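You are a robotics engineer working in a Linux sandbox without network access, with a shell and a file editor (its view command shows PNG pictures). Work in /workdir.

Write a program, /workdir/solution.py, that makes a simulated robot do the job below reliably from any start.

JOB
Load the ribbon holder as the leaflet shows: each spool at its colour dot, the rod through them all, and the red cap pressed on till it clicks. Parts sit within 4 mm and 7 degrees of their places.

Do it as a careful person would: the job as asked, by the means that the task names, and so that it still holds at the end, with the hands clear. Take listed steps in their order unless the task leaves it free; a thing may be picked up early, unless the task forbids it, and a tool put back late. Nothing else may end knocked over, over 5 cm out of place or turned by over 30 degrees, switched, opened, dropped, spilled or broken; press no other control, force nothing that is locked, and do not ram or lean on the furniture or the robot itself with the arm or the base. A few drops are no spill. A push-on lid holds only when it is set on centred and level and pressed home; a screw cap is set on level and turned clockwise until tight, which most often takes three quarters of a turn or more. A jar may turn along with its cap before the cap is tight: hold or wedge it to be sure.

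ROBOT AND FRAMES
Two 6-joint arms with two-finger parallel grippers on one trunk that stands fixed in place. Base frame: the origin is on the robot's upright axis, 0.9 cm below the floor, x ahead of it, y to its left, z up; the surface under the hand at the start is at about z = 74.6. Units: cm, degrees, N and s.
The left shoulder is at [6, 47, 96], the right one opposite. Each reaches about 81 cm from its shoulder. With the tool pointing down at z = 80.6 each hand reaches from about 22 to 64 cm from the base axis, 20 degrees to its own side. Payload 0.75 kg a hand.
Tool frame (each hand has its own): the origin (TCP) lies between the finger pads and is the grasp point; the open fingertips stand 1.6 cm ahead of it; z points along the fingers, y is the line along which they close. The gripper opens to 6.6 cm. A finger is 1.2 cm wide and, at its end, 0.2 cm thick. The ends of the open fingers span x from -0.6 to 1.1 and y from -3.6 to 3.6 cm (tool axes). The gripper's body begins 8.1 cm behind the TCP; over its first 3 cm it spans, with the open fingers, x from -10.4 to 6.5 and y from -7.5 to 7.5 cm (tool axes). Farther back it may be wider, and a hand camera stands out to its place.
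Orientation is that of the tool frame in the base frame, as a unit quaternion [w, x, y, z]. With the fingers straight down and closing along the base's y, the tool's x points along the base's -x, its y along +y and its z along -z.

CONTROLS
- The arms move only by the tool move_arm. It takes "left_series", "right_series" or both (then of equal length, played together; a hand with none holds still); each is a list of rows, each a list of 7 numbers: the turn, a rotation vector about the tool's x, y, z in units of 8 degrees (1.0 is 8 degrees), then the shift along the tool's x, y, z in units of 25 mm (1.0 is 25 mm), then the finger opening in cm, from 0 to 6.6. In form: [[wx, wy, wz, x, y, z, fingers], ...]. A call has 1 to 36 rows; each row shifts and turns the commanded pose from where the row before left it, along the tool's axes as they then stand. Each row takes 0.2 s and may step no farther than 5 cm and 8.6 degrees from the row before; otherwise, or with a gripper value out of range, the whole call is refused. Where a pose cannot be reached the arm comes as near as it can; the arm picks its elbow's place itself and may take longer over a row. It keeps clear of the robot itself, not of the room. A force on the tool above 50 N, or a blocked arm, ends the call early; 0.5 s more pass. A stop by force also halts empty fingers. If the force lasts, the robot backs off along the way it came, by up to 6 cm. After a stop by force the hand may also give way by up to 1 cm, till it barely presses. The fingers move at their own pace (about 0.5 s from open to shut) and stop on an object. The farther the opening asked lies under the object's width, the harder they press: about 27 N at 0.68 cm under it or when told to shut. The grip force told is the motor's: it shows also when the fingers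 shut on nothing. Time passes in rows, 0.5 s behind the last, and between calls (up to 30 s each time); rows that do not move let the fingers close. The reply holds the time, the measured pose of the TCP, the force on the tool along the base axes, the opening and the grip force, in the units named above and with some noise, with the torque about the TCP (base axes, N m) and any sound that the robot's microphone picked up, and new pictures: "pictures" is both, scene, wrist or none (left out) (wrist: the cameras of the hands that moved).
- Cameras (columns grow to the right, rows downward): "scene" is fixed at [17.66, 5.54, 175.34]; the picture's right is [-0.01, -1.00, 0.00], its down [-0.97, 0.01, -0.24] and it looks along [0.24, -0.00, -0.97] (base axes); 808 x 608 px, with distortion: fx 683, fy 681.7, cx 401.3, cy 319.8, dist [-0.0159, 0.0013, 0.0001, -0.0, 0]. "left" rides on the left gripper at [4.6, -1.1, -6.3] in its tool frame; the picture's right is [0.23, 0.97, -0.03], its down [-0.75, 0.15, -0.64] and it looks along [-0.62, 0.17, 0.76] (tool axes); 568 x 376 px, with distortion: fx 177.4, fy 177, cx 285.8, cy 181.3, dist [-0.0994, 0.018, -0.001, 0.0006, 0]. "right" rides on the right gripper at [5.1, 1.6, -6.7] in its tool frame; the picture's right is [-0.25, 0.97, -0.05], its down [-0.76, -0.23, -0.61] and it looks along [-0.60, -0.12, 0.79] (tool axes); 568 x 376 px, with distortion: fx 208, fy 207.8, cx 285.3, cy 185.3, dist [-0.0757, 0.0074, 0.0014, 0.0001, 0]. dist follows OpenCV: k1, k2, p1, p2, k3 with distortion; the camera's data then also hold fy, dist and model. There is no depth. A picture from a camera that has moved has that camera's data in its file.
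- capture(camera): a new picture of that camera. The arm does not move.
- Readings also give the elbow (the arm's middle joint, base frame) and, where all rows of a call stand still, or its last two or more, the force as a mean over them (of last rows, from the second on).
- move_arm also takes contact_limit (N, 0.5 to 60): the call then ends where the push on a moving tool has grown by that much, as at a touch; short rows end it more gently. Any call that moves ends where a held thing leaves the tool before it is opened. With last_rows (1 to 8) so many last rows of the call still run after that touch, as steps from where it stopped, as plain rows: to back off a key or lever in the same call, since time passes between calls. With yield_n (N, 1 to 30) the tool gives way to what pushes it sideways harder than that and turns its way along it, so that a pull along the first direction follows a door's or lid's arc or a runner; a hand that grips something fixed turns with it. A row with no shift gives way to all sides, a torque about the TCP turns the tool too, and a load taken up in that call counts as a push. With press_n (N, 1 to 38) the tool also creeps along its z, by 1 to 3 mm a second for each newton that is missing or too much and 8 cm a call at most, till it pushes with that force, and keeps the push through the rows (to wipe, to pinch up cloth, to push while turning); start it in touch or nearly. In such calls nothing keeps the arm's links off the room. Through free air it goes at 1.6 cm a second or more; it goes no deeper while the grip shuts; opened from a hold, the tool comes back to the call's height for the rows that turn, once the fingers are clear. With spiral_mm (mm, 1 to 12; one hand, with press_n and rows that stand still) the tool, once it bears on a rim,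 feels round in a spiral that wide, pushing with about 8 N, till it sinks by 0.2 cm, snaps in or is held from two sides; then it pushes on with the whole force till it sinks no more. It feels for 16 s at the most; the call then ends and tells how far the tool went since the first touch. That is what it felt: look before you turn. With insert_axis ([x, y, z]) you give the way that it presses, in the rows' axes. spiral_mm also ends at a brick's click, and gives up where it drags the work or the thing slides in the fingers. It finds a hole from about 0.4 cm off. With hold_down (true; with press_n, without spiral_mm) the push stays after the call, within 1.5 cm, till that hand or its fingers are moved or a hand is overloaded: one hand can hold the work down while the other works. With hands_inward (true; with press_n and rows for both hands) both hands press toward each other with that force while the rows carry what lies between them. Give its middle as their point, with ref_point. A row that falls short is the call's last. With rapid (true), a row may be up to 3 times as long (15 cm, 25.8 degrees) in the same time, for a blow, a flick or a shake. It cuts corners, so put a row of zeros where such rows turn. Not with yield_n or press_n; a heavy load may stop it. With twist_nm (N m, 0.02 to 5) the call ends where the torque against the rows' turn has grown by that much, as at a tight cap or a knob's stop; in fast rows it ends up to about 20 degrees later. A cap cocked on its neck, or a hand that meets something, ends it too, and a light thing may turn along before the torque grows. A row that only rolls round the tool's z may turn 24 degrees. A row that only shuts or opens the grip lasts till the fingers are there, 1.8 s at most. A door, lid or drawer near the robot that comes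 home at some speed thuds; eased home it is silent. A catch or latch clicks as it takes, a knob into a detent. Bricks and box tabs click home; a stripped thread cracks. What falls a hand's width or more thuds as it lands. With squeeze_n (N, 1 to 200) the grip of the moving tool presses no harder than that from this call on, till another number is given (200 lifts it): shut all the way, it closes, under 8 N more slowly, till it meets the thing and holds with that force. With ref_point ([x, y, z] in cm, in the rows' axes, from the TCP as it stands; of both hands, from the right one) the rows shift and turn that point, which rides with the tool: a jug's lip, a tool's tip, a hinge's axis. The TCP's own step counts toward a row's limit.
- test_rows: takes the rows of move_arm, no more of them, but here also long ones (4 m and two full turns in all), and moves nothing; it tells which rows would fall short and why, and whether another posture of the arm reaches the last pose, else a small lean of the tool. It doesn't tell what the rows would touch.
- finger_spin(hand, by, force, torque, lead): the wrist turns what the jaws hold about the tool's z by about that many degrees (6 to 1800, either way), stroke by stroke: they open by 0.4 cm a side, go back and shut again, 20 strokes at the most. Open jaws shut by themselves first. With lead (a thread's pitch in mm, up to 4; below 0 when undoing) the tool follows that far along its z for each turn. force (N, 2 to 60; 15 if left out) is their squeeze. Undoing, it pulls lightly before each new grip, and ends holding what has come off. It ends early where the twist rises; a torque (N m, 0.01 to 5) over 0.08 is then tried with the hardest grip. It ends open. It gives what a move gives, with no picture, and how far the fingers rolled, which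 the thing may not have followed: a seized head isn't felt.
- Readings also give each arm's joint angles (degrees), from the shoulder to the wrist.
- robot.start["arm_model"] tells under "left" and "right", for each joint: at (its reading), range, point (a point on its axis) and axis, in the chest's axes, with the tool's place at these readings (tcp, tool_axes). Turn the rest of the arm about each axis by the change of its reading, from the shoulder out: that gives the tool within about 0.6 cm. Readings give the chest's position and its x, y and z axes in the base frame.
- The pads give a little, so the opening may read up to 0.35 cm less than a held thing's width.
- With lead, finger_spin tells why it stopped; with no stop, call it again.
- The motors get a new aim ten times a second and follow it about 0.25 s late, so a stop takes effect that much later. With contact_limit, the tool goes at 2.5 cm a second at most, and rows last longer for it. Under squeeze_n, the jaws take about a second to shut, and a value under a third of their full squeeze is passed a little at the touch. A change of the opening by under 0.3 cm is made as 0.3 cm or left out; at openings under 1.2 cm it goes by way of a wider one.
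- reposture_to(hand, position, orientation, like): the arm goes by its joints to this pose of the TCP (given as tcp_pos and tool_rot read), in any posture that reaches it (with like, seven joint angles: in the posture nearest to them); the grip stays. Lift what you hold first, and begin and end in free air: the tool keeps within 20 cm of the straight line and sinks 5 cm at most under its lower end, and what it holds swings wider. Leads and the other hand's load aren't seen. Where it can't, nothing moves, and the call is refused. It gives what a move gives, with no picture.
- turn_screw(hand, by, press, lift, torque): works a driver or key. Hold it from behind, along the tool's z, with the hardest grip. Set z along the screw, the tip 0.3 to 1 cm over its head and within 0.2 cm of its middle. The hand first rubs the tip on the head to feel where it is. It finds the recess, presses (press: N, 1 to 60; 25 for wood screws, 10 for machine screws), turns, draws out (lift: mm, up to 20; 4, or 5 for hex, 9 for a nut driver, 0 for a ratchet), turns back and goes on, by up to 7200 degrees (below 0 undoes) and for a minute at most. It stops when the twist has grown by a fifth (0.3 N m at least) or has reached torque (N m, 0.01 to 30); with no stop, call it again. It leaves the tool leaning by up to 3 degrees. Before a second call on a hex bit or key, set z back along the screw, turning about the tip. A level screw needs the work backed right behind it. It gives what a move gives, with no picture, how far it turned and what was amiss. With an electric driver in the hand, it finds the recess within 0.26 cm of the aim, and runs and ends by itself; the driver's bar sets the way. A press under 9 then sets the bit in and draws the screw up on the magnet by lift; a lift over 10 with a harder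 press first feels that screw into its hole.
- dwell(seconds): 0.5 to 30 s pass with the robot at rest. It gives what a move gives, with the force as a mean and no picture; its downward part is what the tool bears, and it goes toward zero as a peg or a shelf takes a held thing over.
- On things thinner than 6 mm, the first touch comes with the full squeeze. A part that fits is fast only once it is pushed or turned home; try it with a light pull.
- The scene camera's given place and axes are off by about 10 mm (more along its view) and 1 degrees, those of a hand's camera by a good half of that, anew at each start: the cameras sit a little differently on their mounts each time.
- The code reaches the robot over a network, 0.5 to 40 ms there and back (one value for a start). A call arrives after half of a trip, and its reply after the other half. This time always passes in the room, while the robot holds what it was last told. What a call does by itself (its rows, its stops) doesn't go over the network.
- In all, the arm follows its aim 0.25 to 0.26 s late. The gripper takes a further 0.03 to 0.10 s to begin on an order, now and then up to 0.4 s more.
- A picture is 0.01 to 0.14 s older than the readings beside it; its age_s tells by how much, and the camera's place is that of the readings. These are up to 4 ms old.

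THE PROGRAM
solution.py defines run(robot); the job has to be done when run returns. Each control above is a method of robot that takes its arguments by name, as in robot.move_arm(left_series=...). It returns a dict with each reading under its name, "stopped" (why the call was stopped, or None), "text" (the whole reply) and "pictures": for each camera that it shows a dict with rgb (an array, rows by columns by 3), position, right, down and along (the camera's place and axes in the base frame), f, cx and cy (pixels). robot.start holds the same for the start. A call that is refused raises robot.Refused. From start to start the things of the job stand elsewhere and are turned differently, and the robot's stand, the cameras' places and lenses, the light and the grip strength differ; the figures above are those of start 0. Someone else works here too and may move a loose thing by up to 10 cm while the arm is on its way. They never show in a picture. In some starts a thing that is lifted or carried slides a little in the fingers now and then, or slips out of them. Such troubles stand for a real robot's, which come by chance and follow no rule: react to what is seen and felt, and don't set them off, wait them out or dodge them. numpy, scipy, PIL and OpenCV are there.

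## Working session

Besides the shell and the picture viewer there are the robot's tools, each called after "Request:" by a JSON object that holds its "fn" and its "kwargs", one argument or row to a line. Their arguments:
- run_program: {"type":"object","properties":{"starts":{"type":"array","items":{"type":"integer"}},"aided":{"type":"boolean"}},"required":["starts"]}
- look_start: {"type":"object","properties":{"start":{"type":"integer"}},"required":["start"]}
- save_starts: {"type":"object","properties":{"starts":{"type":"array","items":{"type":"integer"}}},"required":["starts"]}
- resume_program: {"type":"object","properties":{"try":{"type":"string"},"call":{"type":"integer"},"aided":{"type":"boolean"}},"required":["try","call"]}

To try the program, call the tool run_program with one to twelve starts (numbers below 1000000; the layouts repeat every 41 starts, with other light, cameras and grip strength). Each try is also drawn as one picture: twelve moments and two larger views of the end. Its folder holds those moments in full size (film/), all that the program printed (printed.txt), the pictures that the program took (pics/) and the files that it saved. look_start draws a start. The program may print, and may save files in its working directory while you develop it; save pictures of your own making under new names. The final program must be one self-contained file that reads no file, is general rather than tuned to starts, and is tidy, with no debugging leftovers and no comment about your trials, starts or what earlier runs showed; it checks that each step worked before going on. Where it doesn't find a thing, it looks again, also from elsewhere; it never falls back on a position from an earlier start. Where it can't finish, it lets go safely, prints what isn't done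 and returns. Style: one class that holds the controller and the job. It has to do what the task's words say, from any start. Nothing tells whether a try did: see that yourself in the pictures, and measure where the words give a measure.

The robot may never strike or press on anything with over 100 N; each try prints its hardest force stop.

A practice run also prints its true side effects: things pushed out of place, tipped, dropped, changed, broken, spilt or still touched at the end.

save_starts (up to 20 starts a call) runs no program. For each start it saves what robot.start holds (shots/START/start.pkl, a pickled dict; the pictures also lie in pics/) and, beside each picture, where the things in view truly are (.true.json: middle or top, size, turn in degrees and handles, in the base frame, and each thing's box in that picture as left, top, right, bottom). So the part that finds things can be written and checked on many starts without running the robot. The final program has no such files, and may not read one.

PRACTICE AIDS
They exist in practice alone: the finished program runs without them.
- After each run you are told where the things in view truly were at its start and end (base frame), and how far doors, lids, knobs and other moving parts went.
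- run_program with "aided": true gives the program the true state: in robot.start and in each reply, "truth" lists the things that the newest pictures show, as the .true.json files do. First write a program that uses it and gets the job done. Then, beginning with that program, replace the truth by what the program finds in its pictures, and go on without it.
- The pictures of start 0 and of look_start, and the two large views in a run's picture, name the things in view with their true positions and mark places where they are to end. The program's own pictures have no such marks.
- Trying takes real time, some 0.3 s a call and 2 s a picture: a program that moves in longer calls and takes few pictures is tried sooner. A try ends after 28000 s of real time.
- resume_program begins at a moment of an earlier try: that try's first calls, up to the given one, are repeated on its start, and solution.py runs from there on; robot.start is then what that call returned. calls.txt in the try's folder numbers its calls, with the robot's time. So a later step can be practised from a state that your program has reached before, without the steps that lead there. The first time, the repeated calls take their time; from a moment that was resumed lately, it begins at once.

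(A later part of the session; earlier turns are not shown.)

View /workdir/runs/034_start414/film.png

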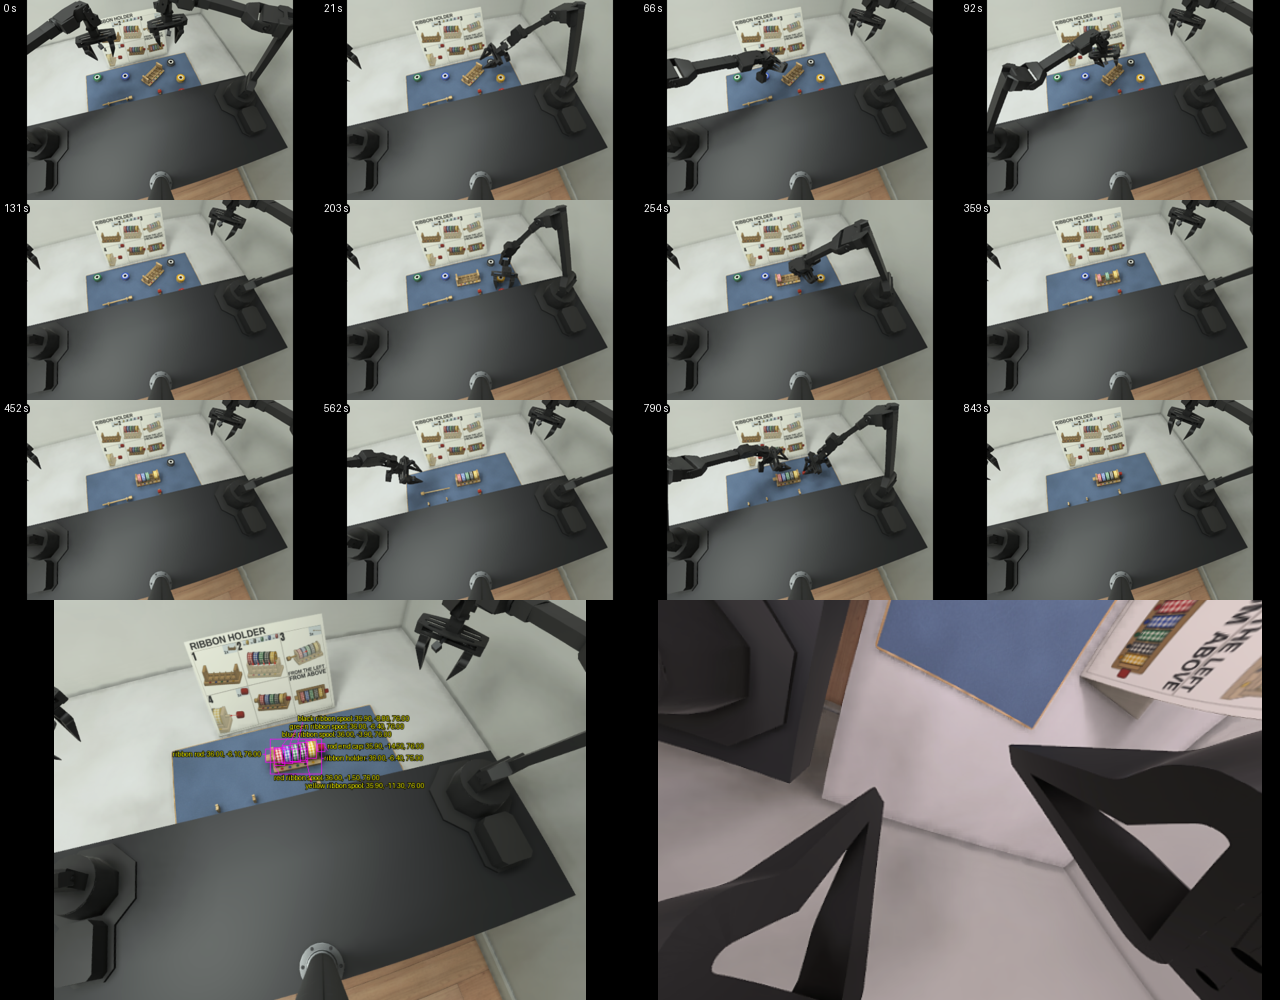

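```bash
cd /workdir && ls runs/034_start414 runs/034_start414/film && for s in 414 415 416 417 418 419 420; do echo $s; grep -n -i "snap\|click\|thud" runs/034_start$s/calls.txt | head; done; sed -n 1,5p runs/034_start414/calls.txt; sed -n 640,1010p solution.py
```

```text
runs/034_start414:
calls.txt
film
film.png
pics
printed.txt
solution.py

runs/034_start414/film:
00_0s.png
01_21s.png
02_66s.png
03_92s.png
04_131s.png
05_203s.png
06_254s.png
07_359s.png
08_452s.png
09_562s.png
10_790s.png
11_843s.png
414
415
416
417
418
419
420
1 0.8 s move_arm
2 1.8 s move_arm
3 6.7 s move_arm
4 6.7 s capture
5 9.6 s move_arm
        for pose in poses:
            joints = joints_of_pose(hand, pose)
            if not onward:
                arm.way = np.clip(arm.way + (joints - joints_of_pose(hand, arm.aim)) / 0.05, 0, 1)
            command = pose_of_joints(hand, joints - arm.offset + arm.lag[0] + arm.way * (arm.lag[1] - arm.lag[0]))
            for between in line(arm.command, command, 4.5, 8.4):
                rows.append([*map(float, step_between(arm.command, between) / np.repeat([8, 2.5], 3)), float(arm.opening)])
                arm.command = between
            arm.aim = pose
        return rows

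    def play(self, series, **options):
        """Plays rows of one hand or both, listening for the cap's click."""
        self.reply = self.robot.move_arm(**{hand + '_series': rows for hand, rows in series.items()}, **options)
        self.clicked |= any(sound in str(self.reply.get('heard')) for sound in ('snap', 'click'))
        if self.reply['stopped'] or 'out of reach' in self.reply['text']:
            for hand in series:
                arm = self.arms[hand]
                arm.command, arm.aim, arm.lag = self.reading(hand), self.pose(hand), JOINT_LAG.copy()
            raise RuntimeError(self.reply['stopped'] or 'a move fell short')

    def follow(self, paths, onward=False):
        """Moves the hands along their paths, together."""
        series = {hand: self.rows(hand, poses, onward) for hand, poses in paths.items()}
        count = max(map(len, series.values()))
        for hand, rows in series.items():
            rows += [still(self.arms[hand].opening)] * (count - len(rows))
        for first in range(0, count, 36):
            self.play({hand: rows[first:first + 36] for hand, rows in series.items()})

    def slide(self, hand, goal, pace=1.0, onward=False):
        self.follow({hand: line(self.arms[hand].aim, goal, pace, 5 * pace)}, onward)

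    def learn_lag(self, hand, goal, share=1.0, most=2):
        """Adds to the joints' lags by how much they have missed a goal."""
        miss = joints_of_pose(hand, goal) - joints_of_pose(hand, self.pose(hand))
        self.arms[hand].lag = np.clip(self.arms[hand].lag + share * miss, JOINT_LAG - most, JOINT_LAG + most)

    def relax(self, *hands):
        """Ends the push of these hands where they stand."""
        for hand in hands:
            self.arms[hand].lag, self.arms[hand].way = JOINT_LAG.copy(), np.full(6, 0.5)
        self.follow({hand: [self.pose(hand)] for hand in hands}, onward=True)

    def check_free(self, hand, slack):
        if length((self.pose(hand) - self.arms[hand].aim)[:3, 3]) > slack:
            self.relax(hand)
            raise RuntimeError(f'something is in the way of the {hand} hand')

    def settle(self, hand, goal, back, tolerance=0.08, tries=3):
        """Brings a hand to a goal in free air, by runs from `back` that take up the friction of every joint.

        The tolerance is one figure, or one for each of the holder's axes.
        """
        joints = joints_of_pose(hand, goal)
        run = joints - joints_of_pose(hand, shift(back) @ goal)
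        run += np.where(run < 0, -1, 1) * np.maximum([0.1, 0.1, 0.1, 0.3, 0.3, 0.5] - abs(run), 0)
        for count in range(tries):
            self.follow({hand: [pose_of_joints(hand, joints - part * run) for part in (1, 1, 0.6, 0.3, 0.1, 0)]})
            self.check_free(hand, 1.5)
            self.learn_lag(hand, goal, 0.5 if count else 0.8)
            miss = (self.pose(hand) - goal)[:3, 3] @ self.poses[HOLDER][:3, :3]
            if length(miss / tolerance) < 1 and length(step_between(goal, self.pose(hand))[:3]) < 0.8:
                break

    def open_to(self, hand, opening, pace=0.5):
        arm = self.arms[hand]
        openings = np.linspace(arm.opening, opening, int(np.clip(abs(opening - arm.opening) / pace, 1, 30)) + 1)
        arm.opening = opening
        self.play({hand: list(map(still, [*openings[1:], opening]))})

    def hand_balls(self, hand, opening):
        """Balls (place in the tool's frame, radius) that stand for a hand, its camera and its load."""
        arm, half = self.arms[hand], opening / 2
        half_hand = np.array([[0.1, half + 0.15, 1.4, 0.2], [0.75, half + 0.15, 1.4, 0.2], [0.3, half + 0.4, 0, 0.6],
                              [0.2, half + 0.9, -1.8, 1.1], [0, half + 1.7, -4.5, 2], [2.3, 6.5, -9.2, 1.3], [-2.3, 6.5, -9.2, 1.3],
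                              [0, 2.5, -11, 3.6], [-8.9, 1, -11.3, 2.1], [0, 0, -15, 4], [0, 0, -20, 4]])
        balls = [half_hand, half_hand * [1, -1, 1, 1], [*carry(arm.mount, -Z), 1.3]]
        if arm.load is not None:
            edges = self.shapes[arm.load].edges[::12]
            balls.append(np.c_[carry(arm.grip, edges[:, :3]), edges[:, 9]])
        return np.vstack(balls)

    def clearance(self, hand, pose, solids, opening=OPEN):
        balls = self.hand_balls(hand, opening)
        return (distance(solids, carry(pose, balls[:, :3])) - balls[:, 3]).min()

    def room(self, hand, pose, solids, opening=OPEN):
        """A hand's clearance from some solids, and from where the robot, by its readings, holds it back from the trunk."""
        reading = pose_of_joints(hand, joints_of_pose(hand, pose) - self.arms[hand].offset)
        return min(self.clearance(hand, pose, solids, opening), self.clearance(hand, reading, TRUNK, opening) - 1.2)

    def solids(self, *without):
        """The trunk, the walls, the leaflet and the parts that were seen, but for those named and those in the hands."""
        without += tuple(arm.load for arm in self.arms.values())
        parts = [placed(self.shapes[name], pose) for name, pose in self.poses.items() if name not in without]
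        return sum(parts, TRUNK + WALLS + self.leaflet)

    def lifted(self, hand, pose):
        """The pose moved up until the hand clears all parts, and toward the robot until it clears the leaflet."""
        if self.board is None:
            return pose
        balls, level = self.hand_balls(hand, OPEN), self.board[2, 3] + (5.8 if self.arms[hand].load == HOLDER else 8.5)
        pose = shift(max(0, level - (carry(pose, balls[:, :3])[:, 2] - balls[:, 3]).min()) * Z) @ pose
        pose = shift(-1.2 * max(0, 2 - self.clearance(hand, pose, self.leaflet)) * self.board[:3, 1]) @ pose
        while self.room(hand, pose, TRUNK) < 1.5:
            pose = shift(Z) @ pose
        return pose

    def route(self, hand, goal):
        start = self.arms[hand].aim
        first, last = (joints_of_pose(hand, self.lifted(hand, pose)) for pose in (start, goal))
        count = int(length((last - first) / [3.5, 3.5, 4.5, 9, 7, 9])) + 1
        across = [self.lifted(hand, pose_of_joints(hand, joints)) for joints in np.linspace(first, last, count + 1)]
        return line(start, across[0], 2.5, 8) + across[1:] + line(across[-1], goal, 2, 8)

    def travel(self, hand, goal):
        self.park(*(other for other in SIDE if other != hand))
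        self.follow({hand: self.route(hand, goal)})
        self.learn_lag(hand, goal)

    def park(self, *hands):
        """Takes those of these hands that are empty out of the way."""
        goals = {hand: tool((32, 42 * SIDE[hand], 103), 45 * SIDE[hand], 0) for hand in hands if self.arms[hand].load is None}
        paths = {hand: self.route(hand, goal) for hand, goal in goals.items() if length(step_between(goal, self.arms[hand].aim)) > 1}
        if paths:
            self.follow(paths)

    # ------------------------------------------------------------ looking

    def picture(self, hand):
        self.play({hand: [still(self.arms[hand].opening)]}, pictures='wrist')
        return self.reply['pictures'][hand]

    def look(self, hand):
        view = make_view(self.picture(hand), self.pose(hand) @ self.arms[hand].mount, self.casts[hand])
        view.hand, view.reading = hand, self.reading(hand)
        view.blinds = sum((placed(finger_shape(self.width(side)), self.pose(side)) for side in SIDE), [])
        return view

    def overview(self):
        picture = self.robot.capture(camera='scene')['pictures']['scene']
        return make_view(picture, camera_pose(picture), self.casts['scene'])

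    def viewpoint(self, hand, place, reach, heading, lean=-30, roll=0):
        """A pose, as near to these angles as the arm allows, that has a place in the gaze of a hand's camera."""
        spot, solids = self.arms[hand].mount[:3, 3] + reach * self.arms[hand].gaze, self.solids()
        for change in sorted(grid((8, 3, 2), 1) * [15, 10, 12], key=lambda change: length(change * [0.5, 1, 1])):
            pose = tool(place, *(change + [heading, lean, roll])) @ shift(-spot)
            if angle(pose[:3, 2], -Z) < 62 and leeway(hand, pose) > 6 and self.clearance(hand, pose, solids) > 2.5:
                return pose
        return None

    def look_at(self, hand, place, reach, *angles):
        pose = self.viewpoint(hand, place, reach, *(angles or [90 * SIDE[hand]]))
        if pose is None:
            return None
        self.arms[hand].opening = OPEN
        self.travel(hand, pose)
        return self.look(hand)

    def middle(self, name, pose=None):
        inside = (ROD_LENGTH / 2 - KNOB_HALF) * X * (name == ROD)
        return carry(self.poses[name] if pose is None else pose, inside * self.scale)

    def whereabouts(self):
        """The poses of the parts, with those in the hands where the hands have them."""
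        return {**self.poses, **{arm.load: self.pose(hand) @ arm.grip for hand, arm in self.arms.items() if arm.load is not None}}

    def screens(self, name):
        """The other parts, which may hide this one."""
        return sum((placed(self.shapes[other], pose) for other, pose in self.whereabouts().items() if other != name), [])

    def dots_shown(self, view, holder):
        """How much more the view shows the dots than bare wood, where they would be at this pose of the holder."""
        points = carry(holder, np.array([dot_place(slot) for slot in range(5)]) * self.scale)
        pixels = project(view, points)
        seen = in_sight(view, points + 0.1 * Z, placed(self.shapes[HOLDER], holder))
        return (likeness(view, np.array(self.order), pixels) - likeness(view, WOOD, pixels)) @ seen

    def right_way_round(self, view, name, pose):
        """The pose of the holder or the rod as it is or turned end for end, whichever a view shows better."""
        ways = pose, pose @ shift(2 * self.middle(name, np.eye(4))) @ turn(180 * Z)
        if name == HOLDER:
            return max(ways, key=lambda way: self.dots_shown(view, way))
        return max((self.match(view, name, way) for way in ways), key=lambda found: found.count).pose

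    def spot(self, view, name):
        """First guesses at a part's pose from anywhere in a view, but not from the leaflet's pictures."""
        floor, form = self.board[2, 3], self.shapes[name]
        if name == HOLDER:
            return [self.right_way_round(view, name, self.match(view, name, pose).pose) for pose in spot_holder(view, form, [floor])]
        if name == ROD:
            guesses = spot_rod(view, form, floor + 1.6)
        elif name == CAP:
            guesses = spot_drum(view, form, floor + 1.4, CAP_SLANTS)
        else:
            guesses = spot_ring(view, name, floor + SPOOL_HALF) + spot_drum(view, form, floor + SPOOL_RADIUS, SPOOL_SLANTS)
        taken, leaflet = self.screens(name) + TRUNK + WALLS, placed(LEAFLET, self.board)
        guesses = [guess for guess in guesses if distance(taken, guess[:3, 3]) > 0 and distance(leaflet, guess[:3, 3]) > -3]
        if name in COLOURS:
            perch = best_search(view, form, self.seat(name) @ PERCHES, grid((0.4, 0.2, 0.2), 0.2), taken)
            return [perch, *guesses] if checks_shown(view, perch) > 0.15 else guesses
        if self.fitted:
            half = THREADED[name] / 2 * self.poses[HOLDER][:3, 0]
            guesses.append(search(view, form, shift(half) @ self.seat(name), np.linspace(-half, half, 80), taken)[0])
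        return guesses

    def match(self, view, name, guess, slack=0.6, rise=0.5):
        """Fits a part that lies near a guess.

        `rise` is how far the rod's height may be off: a view that misses one of its ends tells little of that.
        """
        form, solids = self.shapes[name], self.screens(name)
        spread = {HOLDER: [0.5, 0.5, 5, 1, 1, 0.3], ROD: [0.01, 1, 5, 1, 1, rise], CAP: [0.01, 1, 6, 1, 1, 0.5]}.get(name, [0.01, 6, 6, 1, 1, 1])
        if name == ROD:  # the shaft alone fits anywhere along it, and a post of its rest looks like the knob
            guess, _ = search(view, form, guess, grid((3.6, slack, 0), 0.15) @ aimed(0 * X, guess[:3, 0])[:3, :3].T, solids)
        start, _ = search(view, form, guess, grid((slack, slack, min(slack, 0.6)), slack / 6), solids)
        return fit([view], form, guess, np.array(spread), solids, start=start)

    def measure(self, view, name, guess, *doubts):
        """Tells whether a view shows a part near a guess, and notes its pose if so."""
        found = self.match(view, name, guess, *doubts)
        plain = name == CAP and coloured(view, carry(found.pose, grid((0.5, 0.5, 0.5), 0.25)), RED) > 0.6
        if found.share < (0.25 if plain else 0.55) or found.count < {HOLDER: 24, CAP: 14, ROD: 12}.get(name, 20):
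            return False
        self.poses[name] = found.pose
        return True

    def confirm(self, hand, name, slack):
        """A part's pose as a hand sees it now; it has to be near where it was.  What hangs in the holder goes with it."""
        guide = HOLDER if self.threaded(name) else name
        relative = inverse(self.poses[guide]) @ self.poses[name]
        if not self.measure(self.look(hand), guide, self.poses[guide], slack, 0.1):
            raise RuntimeError(f'the {title(guide)} is not where it was')
        self.poses[name] = self.poses[guide] @ relative
        return self.poses[name]

    def see(self, view, name):
        """Notes a part's pose if it is anywhere in a view.  Where a part lies, the leaflet is not."""
        if not (name in self.poses and self.measure(view, name, self.poses[name])
                or any(self.measure(view, name, guess) for guess in self.spot(view, name))):
            return False
        if name in (HOLDER, ROD) and not self.threaded(name):
            self.poses[name] = self.right_way_round(view, name, self.poses[name])
        for planes, _ in self.leaflet:
            gaps = planes @ self.poses[name][:, 3]
            planes[gaps.argmax(), 3] += max(0, SPOOL_RADIUS + 1.6 - gaps.max())
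        return True

    def study_cap(self):
        """Finds out from slanted views which way the cap's hole points."""
        place = np.r_[self.middle(CAP)[:2], self.board[2, 3] + 1.4]
        stations = [('left', 90, -58), ('left', -30, 25), ('right', 30, 25), ('right', -90, -58)]
        views = list(filter(None, (self.look_at(hand, place, 16, *angles) for hand, *angles in stations)))
        choices = [[match_cap(view, self.shapes[CAP], shift(place) @ slant, self.screens(CAP)) for view in views] for slant in CAP_SLANTS]
        matches = max(choices, key=lambda matches: sum(score for score, _ in matches))
        if sum(self.measure(view, CAP, pose) for view, (_, pose) in zip(views, matches)) < 2:
            raise RuntimeError('the cap is not seen clearly')

    def inspect(self, name, place, reach):
        """A close view that shows a part near a place, if there is one.  What shows far to the side gets a second look."""
        for _ in range(2):
            place = np.r_[place[:2], self.board[2, 3] + 2]
            views = (self.look_at(hand, place, reach) for hand in sorted(SIDE, key=lambda hand: length(place - shoulder(hand))))
            view = next(filter(None, views), None)
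            if not view or not self.see(view, name):
                break
            if length(self.middle(name) - place) < 10:
                return view
            place, reach = self.middle(name), 20
        return None

    def find(self, name):
        """Looks for a part: where it was last, where the scene camera shows it, then all over the table.  Gives the view."""
        def places():
            if name in self.poses:
                yield self.middle(name), 20
            self.park(*SIDE)
            for guess in self.spot(self.overview(), name):
                yield self.middle(name, guess), 22
            for x, y in [*product((0, -20, -40, 20, 40), (-6, 12)), *product((-30, 30), (22, 2))]:
                yield carry(self.board, (x, y, 0)), 28

        for place, reach in places():
            view = self.inspect(name, place, reach)
            if view:
                if name == CAP and not self.threaded(CAP):
                    self.study_cap()
                return view
        self.poses.pop(name, None)
        self.fitted.discard(name)
        raise RuntimeError(f'the {title(name)} is nowhere to be seen')

    # ------------------------------------------------------------ calibration

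    def find_camera(self, hand):
        """Finds where a hand's camera sits from where it sees the fingertips, and a gaze between them and the picture's top."""
        arm, picture = self.arms[hand], self.picture(hand)
        view = make_view(picture, inverse(self.reading(hand)) @ camera_pose(picture), self.casts[hand])
        fingers = shape([finger_shape(self.width(hand)).edges])
        start, _ = search(view, fingers, np.eye(4), grid((1.9, 1.3, 1.9), 0.16))
        found = fit([view], fingers, np.eye(4), np.repeat([0.2, 1], 3), reaches=(5, 3, 2), start=start)
        if arm.mount is None or found.share > 0.85:
            arm.mount = view.pose = inverse(found.pose) @ view.pose
            rays = np.array([turn(pitch * Y)[:3, 2] for pitch in range(6, -60, -1)]) - 0.1 * arm.mount[1, 3] * Y
            arm.gaze = rays[in_sight(view, arm.mount[:3, 3] + 20 * rays[:30]).argmax() + 26]

    def rough_holder(self, view, guess):
        """Notes in a view where it shows the holder, whose size is not known yet.  Tells whether it does."""
        start, _ = search(view, self.shapes[HOLDER], guess, grid((3, 3, 1.8), 0.3))
        found = fit([view], self.shapes[HOLDER], guess, np.array([3, 3, 5, 2, 2, 3, 0.04]), (), (12, 8, 8, 5, 5, 3, 2), start)
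        view.stretch = length(found.pose[:3, 0])
        view.holder = found.pose @ np.diag([1 / view.stretch, 1, 1, 1])
        return found.share > 0.7 and found.count > 120

    def first_sight(self):
        """Finds the holder, and with it the table's height, from well above the table."""
        for (x, y), hand in product(((38, 24), (38, 12), (34, 34), (28, 20)), ('right', 'left')):
            self.travel(hand, tool((x, y * SIDE[hand], 101), 100 * SIDE[hand], -38))
            view = self.look(hand)
            if any(self.rough_holder(view, guess) for guess in spot_holder(view, self.shapes[HOLDER], np.arange(64, 87, 1.5))):
                self.poses[HOLDER] = shift(view.holder[:3, 3]) @ turn(bearing(view.holder[:3, 0]) * Z)
                return view
        raise RuntimeError('the holder is nowhere to be seen')

    def adjust(self, views):
        """Finds the joints' offsets, the holder's pose and its size that best explain these views of it.

        A view that disagrees with the others counts for little.  Gives the size, as a factor on the shape's.
        """
        guess = self.poses[HOLDER]
        seen = [(view.hand, joints_of_pose(view.hand, view.reading), inverse(view.holder) @ view.pose) for view in views]

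        def unpack(values):
            return dict(zip(SIDE, values[:12].reshape(2, 6))), stepped(guess, np.r_[0, 0, values[12:16]]), 1 + values[16] / 50

        def misses(values):
            offsets, holder, size = unpack(values)
            errors = []
            for hand, joints, camera in seen:
                camera = holder @ shift((size - 1) * camera[:3, 3]) @ camera
                error = step_between(camera, pose_of_joints(hand, joints + offsets[hand]) @ self.arms[hand].mount)
                error /= np.repeat([0.4, 0.15], 3)
                errors.append(error / (1 + (length(error) / 5) ** 2) ** 0.25)
            return np.concatenate([*errors, values[:12] / np.tile([1, 1, 1, 2, 2, 2], 2), values[12:16] / 10, values[16:] / 2])

        offsets, self.poses[HOLDER], size = unpack(least_squares(misses, np.zeros(17), ftol=1e-4, max_nfev=20).x)
        for hand, arm in self.arms.items():
            arm.aim = pose_of_joints(hand, joints_of_pose(hand, arm.aim) + offsets[hand] - arm.offset)
            arm.offset = offsets[hand]
        for view in views:
            change = self.corrected(view.hand, view.reading) @ self.arms[view.hand].mount @ inverse(view.pose)
            view.pose, view.holder, view.blinds = change @ view.pose, change @ view.holder, placed(SimpleNamespace(solids=view.blinds), change)
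        return size

    def set_board(self, pose):
        self.board, self.leaflet = pose, placed(LEAFLET, pose)

    def find_board(self, views):
        """The board's pose: x along it to the robot's right, y toward the leaflet."""
        holder = self.poses[HOLDER]
        plans = np.array([plan_view(view, holder[2, 3]) for view in views])
        blue = (plans == BOARD).sum(0) > 0.5 * (plans == WHITE).sum(0)
        patch = patches(cleaned(blue, 2, 1.5), plans[0])[0]
        self.set_board(shift(patch.place + holder[2, 3] * Z) @ turn((patch.heading % 180 - 180) * Z))

    def read_dots(self, views):
        """The dots' colours from the knob's end, and the half turn, if any, that puts them on the holder's -y."""
        spots = np.array([dot_place(slot) for slot in range(5)])[:, None] + grid((0.2, 0.2, 0), 0.2)
        choices = []
```

```bash
cd /workdir && ls runs/034_start414/pics | tail -8 && cat > tmp/ends.py <<'EOF'
import sys, glob, cv2, numpy as np
run = sys.argv[1]
rows = []
for d in sorted(glob.glob(f'runs/{run}_start*')):
    pics = sorted(glob.glob(d + '/pics/*.png') + glob.glob(d + '/pics/*.jpg'))[-2:]
    row = []
    for p in pics:
        im = cv2.resize(cv2.imread(p), (568, 376))[20:290, 100:470].copy()
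        cv2.putText(im, d[-3:] + ' ' + p.split('/')[-1], (4, 14), 0, 0.45, (0, 0, 255), 1)
        row.append(im)
    rows.append(np.hstack(row))
if len(rows) % 2: rows.append(rows[0] * 0)
cv2.imwrite('tmp/v.png', np.vstack([np.hstack(rows[i:i + 2]) for i in range(0, len(rows), 2)]))
EOF
rm -f tmp/v.png; python3 tmp/ends.py 034
```

```text
384_left.json
384_left.png
391_left.json
391_left.png
394_left.json
394_left.png
419_right.json
419_right.png
```

View /workdir/tmp/v.png

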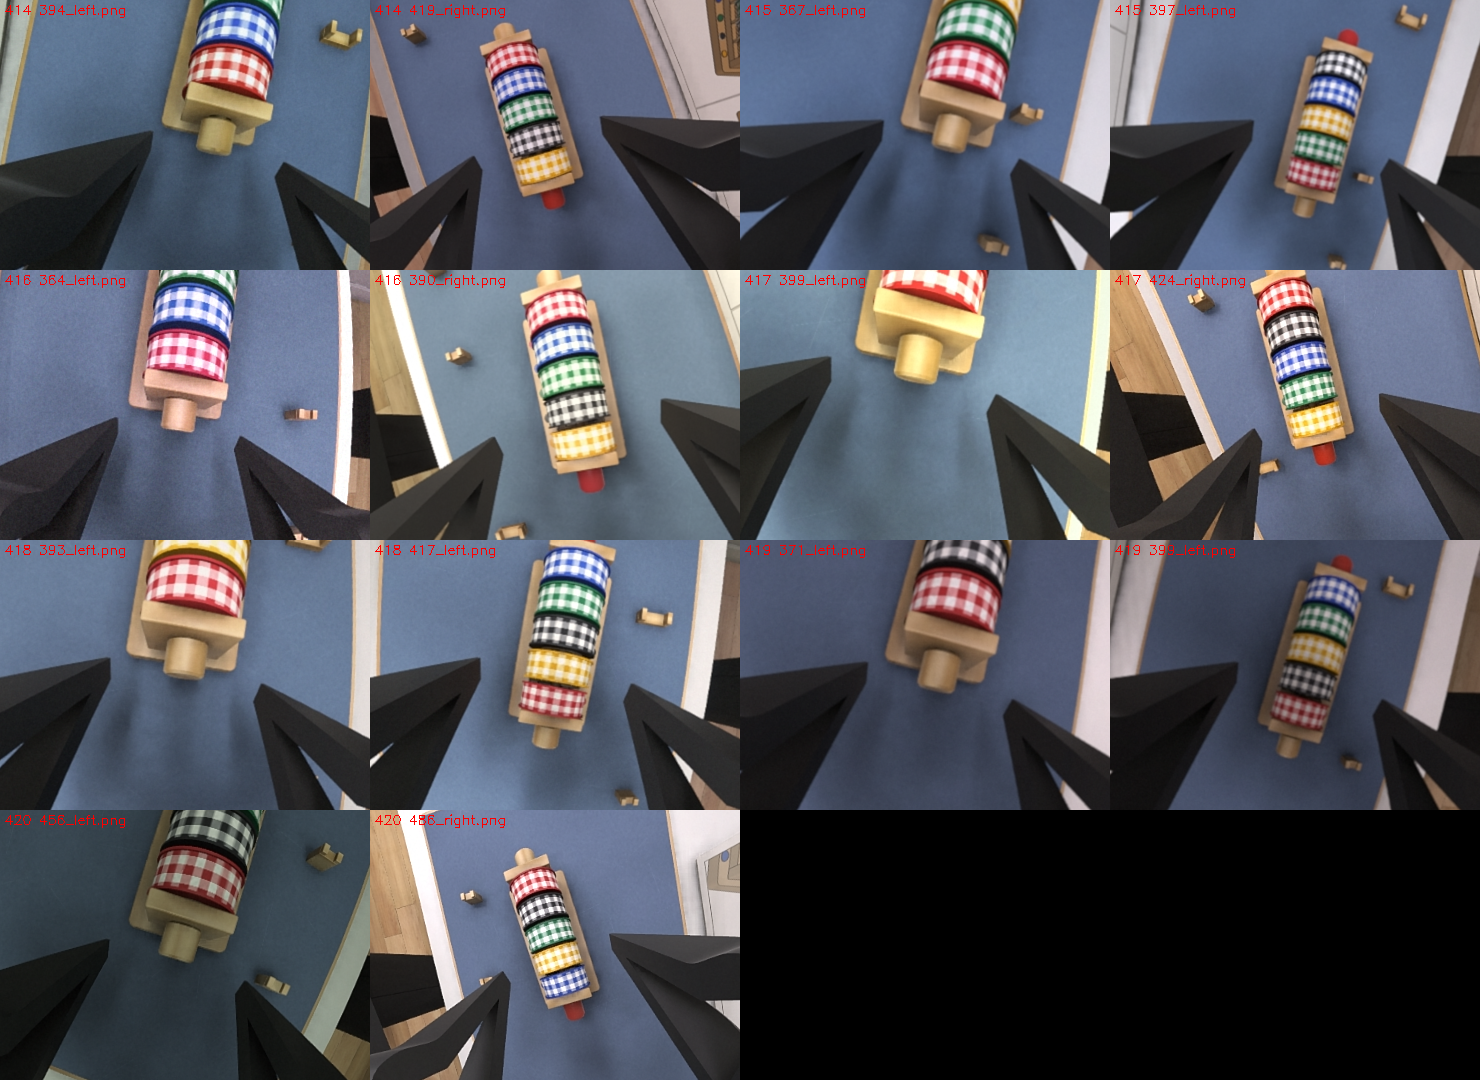

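Request:
{"fn": "run_program", "kwargs": {
  "starts": [421,422,423,424,425,426,427]
}}

```text
start 421: the program ran to its end; ended at 802 s after 353 calls; force stops 0; side effects: none; picture: runs/035_start421/film.png
truly, at the start (base frame, cm): ribbon holder middle [38.0, -12.4, 73.2], turned 158.0 degrees; red ribbon spool middle [28.5, -23.7, 71.3], turned 66.0 degrees; yellow ribbon spool middle [51.3, 1.7, 71.3], turned 103.0 degrees; black ribbon spool middle [47.1, -35.2, 71.3], turned 88.0 degrees; green ribbon spool middle [33.2, -43.7, 71.3], turned -144.0 degrees; blue ribbon spool middle [43.9, 19.9, 71.3], turned 23.0 degrees; ribbon rod middle [31.3, 7.2, 72.4], turned -4.0 degrees; rod end cap middle [29.1, -17.2, 71.9], turned -4.0 degrees; blue project board middle [40.1, -10.0, 71.0], turned -94.0 degrees; leaflet middle [68.0, -12.3, 83.0], turned -94.0 degrees
truly, at the end (base frame, cm): ribbon holder middle [39.3, -3.6, 73.2], turned -90.0 degrees; red ribbon spool middle [39.3, 1.2, 74.2], turned -180.0 degrees; yellow ribbon spool middle [39.3, -1.2, 74.2], turned -180.0 degrees; black ribbon spool middle [39.3, -3.6, 74.2], turned 0.0 degrees; green ribbon spool middle [39.3, -6.0, 74.2], turned -180.0 degrees; blue ribbon spool middle [39.4, -8.4, 74.2], turned 0.0 degrees; ribbon rod middle [39.3, -3.3, 74.2], turned 0.0 degrees; rod end cap middle [39.4, -11.5, 74.2], turned 0.0 degrees
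The holder is loaded.

start 422: the program ran to its end; ended at 841 s after 375 calls; force stops 0; side effects: none; picture: runs/035_start422/film.png
truly, at the start (base frame, cm): ribbon holder middle [37.8, 9.6, 76.2], turned 93.0 degrees; red ribbon spool middle [49.1, -7.7, 74.2], turned -160.0 degrees; yellow ribbon spool middle [42.0, 22.8, 74.2], turned 97.0 degrees; blue ribbon spool middle [43.3, 41.1, 74.2], turned -46.0 degrees; green ribbon spool middle [42.8, -13.6, 74.2], turned 106.0 degrees; black ribbon spool middle [31.0, -13.4, 74.2], turned -4.0 degrees; ribbon rod middle [29.3, 22.9, 75.3], turned -176.0 degrees; rod end cap middle [30.7, -3.1, 74.8], turned 4.0 degrees; blue project board middle [40.8, 6.2, 73.9], turned -86.0 degrees; leaflet middle [66.6, 8.1, 85.8], turned -86.0 degrees
truly, at the end (base frame, cm): ribbon holder middle [38.8, 7.1, 76.2], turned -91.0 degrees; red ribbon spool middle [38.8, 12.3, 77.1], turned -1.0 degrees; yellow ribbon spool middle [38.8, 9.7, 77.1], turned -1.0 degrees; blue ribbon spool middle [38.8, 7.2, 77.1], turned -1.0 degrees; green ribbon spool middle [38.8, 4.7, 77.1], turned -1.0 degrees; black ribbon spool middle [38.7, 2.1, 77.1], turned 179.0 degrees; ribbon rod middle [38.8, 7.5, 77.1], turned -1.0 degrees; rod end cap middle [38.7, -1.4, 77.1], turned -179.0 degrees
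Trouble: the blue spool is not where it was.
The holder is loaded.

start 423: the program ran to its end; ended at 774 s after 353 calls; force stops 0; side effects: none; picture: runs/035_start423/film.png
truly, at the start (base frame, cm): ribbon holder middle [46.8, -1.4, 83.4], turned -84.0 degrees; red ribbon spool middle [41.9, -26.3, 81.5], turned 17.0 degrees; black ribbon spool middle [52.0, 26.5, 81.5], turned 141.0 degrees; green ribbon spool middle [55.7, 7.4, 81.5], turned 151.0 degrees; yellow ribbon spool middle [51.4, -30.9, 81.5], turned 74.0 degrees; blue ribbon spool middle [58.1, -8.5, 81.5], turned 30.0 degrees; ribbon rod middle [34.6, 16.7, 82.5], turned -179.0 degrees; rod end cap middle [34.7, -7.9, 82.1], turned 1.0 degrees; blue project board middle [45.0, 0.4, 81.2], turned -89.0 degrees
truly, at the end (base frame, cm): ribbon holder middle [47.9, -1.8, 83.4], turned -85.0 degrees; red ribbon spool middle [47.5, 2.9, 84.3], turned 5.0 degrees; black ribbon spool middle [47.7, 0.6, 84.3], turned 5.0 degrees; green ribbon spool middle [47.9, -1.8, 84.4], turned 5.0 degrees; yellow ribbon spool middle [48.1, -4.1, 84.3], turned 5.0 degrees; blue ribbon spool middle [48.3, -6.5, 84.3], turned -175.0 degrees; ribbon rod middle [47.9, -1.4, 84.4], turned 5.0 degrees; rod end cap middle [48.5, -9.6, 84.4], turned -175.0 degrees
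The holder is loaded.

start 424: the program ran to its end; ended at 802 s after 367 calls; force stops 0; side effects: none; picture: runs/035_start424/film.png
truly, at the start (base frame, cm): ribbon holder middle [48.9, -10.4, 80.5], turned -97.0 degrees; red ribbon spool middle [61.6, 11.6, 78.5], turned -2.0 degrees; black ribbon spool middle [56.4, 21.3, 78.5], turned -1.0 degrees; blue ribbon spool middle [59.8, -40.1, 78.5], turned -1.0 degrees; green ribbon spool middle [50.5, -28.8, 78.5], turned -90.0 degrees; yellow ribbon spool middle [62.9, -31.7, 78.5], turned 125.0 degrees; ribbon rod middle [38.4, 10.0, 79.6], turned -177.0 degrees; rod end cap middle [39.2, -15.5, 79.1], turned 3.0 degrees; blue project board middle [49.8, -6.6, 78.2], turned -87.0 degrees
truly, at the end (base frame, cm): ribbon holder middle [46.8, -1.1, 80.5], turned -89.0 degrees; red ribbon spool middle [46.7, 3.8, 81.5], turned -179.0 degrees; black ribbon spool middle [46.7, 1.4, 81.5], turned 1.0 degrees; blue ribbon spool middle [46.8, -1.1, 81.5], turned -179.0 degrees; green ribbon spool middle [46.8, -3.6, 81.5], turned -179.0 degrees; yellow ribbon spool middle [46.8, -6.2, 81.5], turned 1.0 degrees; ribbon rod middle [46.8, -0.8, 81.5], turned -179.0 degrees; rod end cap middle [46.9, -9.3, 81.5], turned 1.0 degrees
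The holder is loaded.

start 425: the program ran to its end; ended at 854 s after 383 calls; force stops 0; side effects: none; picture: runs/035_start425/film.png
truly, at the start (base frame, cm): ribbon holder middle [36.1, -17.1, 75.6], turned -121.0 degrees; red ribbon spool middle [21.1, -38.6, 73.6], turned -74.0 degrees; yellow ribbon spool middle [40.3, -48.7, 73.6], turned 135.0 degrees; green ribbon spool middle [48.5, -24.6, 73.6], turned 111.0 degrees; black ribbon spool middle [49.5, 10.4, 73.6], turned 72.0 degrees; blue ribbon spool middle [49.2, -6.9, 73.6], turned 27.0 degrees; ribbon rod middle [28.3, 3.2, 74.7], turned 175.0 degrees; rod end cap middle [25.4, -22.0, 74.2], turned -6.0 degrees; blue project board middle [36.9, -14.8, 73.3], turned -95.0 degrees; leaflet middle [64.2, -17.3, 85.2], turned -95.0 degrees
truly, at the end (base frame, cm): ribbon holder middle [35.6, -8.5, 75.6], turned -92.0 degrees; red ribbon spool middle [35.8, -3.5, 76.5], turned -2.0 degrees; yellow ribbon spool middle [35.7, -6.0, 76.5], turned 178.0 degrees; green ribbon spool middle [35.6, -8.5, 76.5], turned -2.0 degrees; black ribbon spool middle [35.5, -11.0, 76.5], turned 178.0 degrees; blue ribbon spool middle [35.4, -13.4, 76.5], turned 178.0 degrees; ribbon rod middle [35.6, -8.2, 76.5], turned 178.0 degrees; rod end cap middle [35.3, -16.7, 76.5], turned 178.0 degrees; blue project board middle [36.9, -14.8, 73.3], turned -95.0 degrees
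The holder is loaded.

start 426: the program ran to its end; ended at 851 s after 399 calls; force stops 0; side effects: none; picture: runs/035_start426/film.png
truly, at the start (base frame, cm): ribbon holder middle [46.2, -5.5, 78.0], turned -178.0 degrees; red ribbon spool middle [37.1, -22.1, 76.0], turned 177.0 degrees; black ribbon spool middle [51.6, -16.5, 76.0], turned -29.0 degrees; green ribbon spool middle [52.9, 11.6, 76.0], turned 149.0 degrees; yellow ribbon spool middle [49.2, 28.3, 76.0], turned 168.0 degrees; blue ribbon spool middle [49.8, -36.9, 76.0], turned -65.0 degrees; ribbon rod middle [31.2, 11.3, 77.1], turned -178.0 degrees; rod end cap middle [31.5, -13.7, 76.6], turned 2.0 degrees; blue project board middle [42.0, -5.2, 75.8], turned -88.0 degrees; leaflet middle [67.9, -4.2, 87.7], turned -88.0 degrees
truly, at the end (base frame, cm): ribbon holder middle [44.1, -2.9, 78.0], turned -90.0 degrees; red ribbon spool middle [44.1, 2.0, 79.0], turned 180.0 degrees; black ribbon spool middle [44.1, -0.4, 79.0], turned 180.0 degrees; green ribbon spool middle [44.1, -2.9, 79.0], turned 0.0 degrees; yellow ribbon spool middle [44.0, -5.3, 79.0], turned 180.0 degrees; blue ribbon spool middle [44.0, -7.7, 79.0], turned 180.0 degrees; ribbon rod middle [44.1, -2.5, 79.0], turned 0.0 degrees; rod end cap middle [44.0, -10.9, 79.0], turned 0.0 degrees
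The holder is loaded.

start 427: the program ran to its end; ended at 875 s after 385 calls; force stops 0; side effects: none; picture: runs/035_start427/film.png
truly, at the start (base frame, cm): ribbon holder middle [44.8, -3.1, 75.1], turned -41.0 degrees; red ribbon spool middle [65.0, -16.5, 73.1], turned 28.0 degrees; green ribbon spool middle [53.1, -23.0, 73.1], turned -133.0 degrees; blue ribbon spool middle [31.8, 29.0, 73.1], turned -68.0 degrees; yellow ribbon spool middle [47.2, 36.6, 72.6], turned -36.0 degrees; black ribbon spool middle [63.8, -29.8, 73.1], turned -142.0 degrees; ribbon rod middle [29.3, 2.5, 74.2], turned 43.0 degrees; rod end cap middle [45.6, -15.7, 73.7], turned 43.0 degrees; blue project board middle [48.0, -2.6, 72.9], turned -47.0 degrees; leaflet middle [67.7, 18.2, 84.8], turned -45.0 degrees
truly, at the end (base frame, cm): ribbon holder middle [36.7, 10.4, 75.1], turned -90.0 degrees; red ribbon spool middle [36.7, 15.2, 76.1], turned 0.0 degrees; green ribbon spool middle [36.7, 12.8, 76.1], turned 0.0 degrees; blue ribbon spool middle [36.7, 10.5, 76.1], turned 180.0 degrees; yellow ribbon spool middle [36.7, 8.0, 76.1], turned 180.0 degrees; black ribbon spool middle [36.6, 5.7, 76.1], turned 0.0 degrees; ribbon rod middle [36.7, 10.7, 76.1], turned 0.0 degrees; rod end cap middle [36.6, 2.6, 76.1], turned 0.0 degrees
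The holder is loaded.
```

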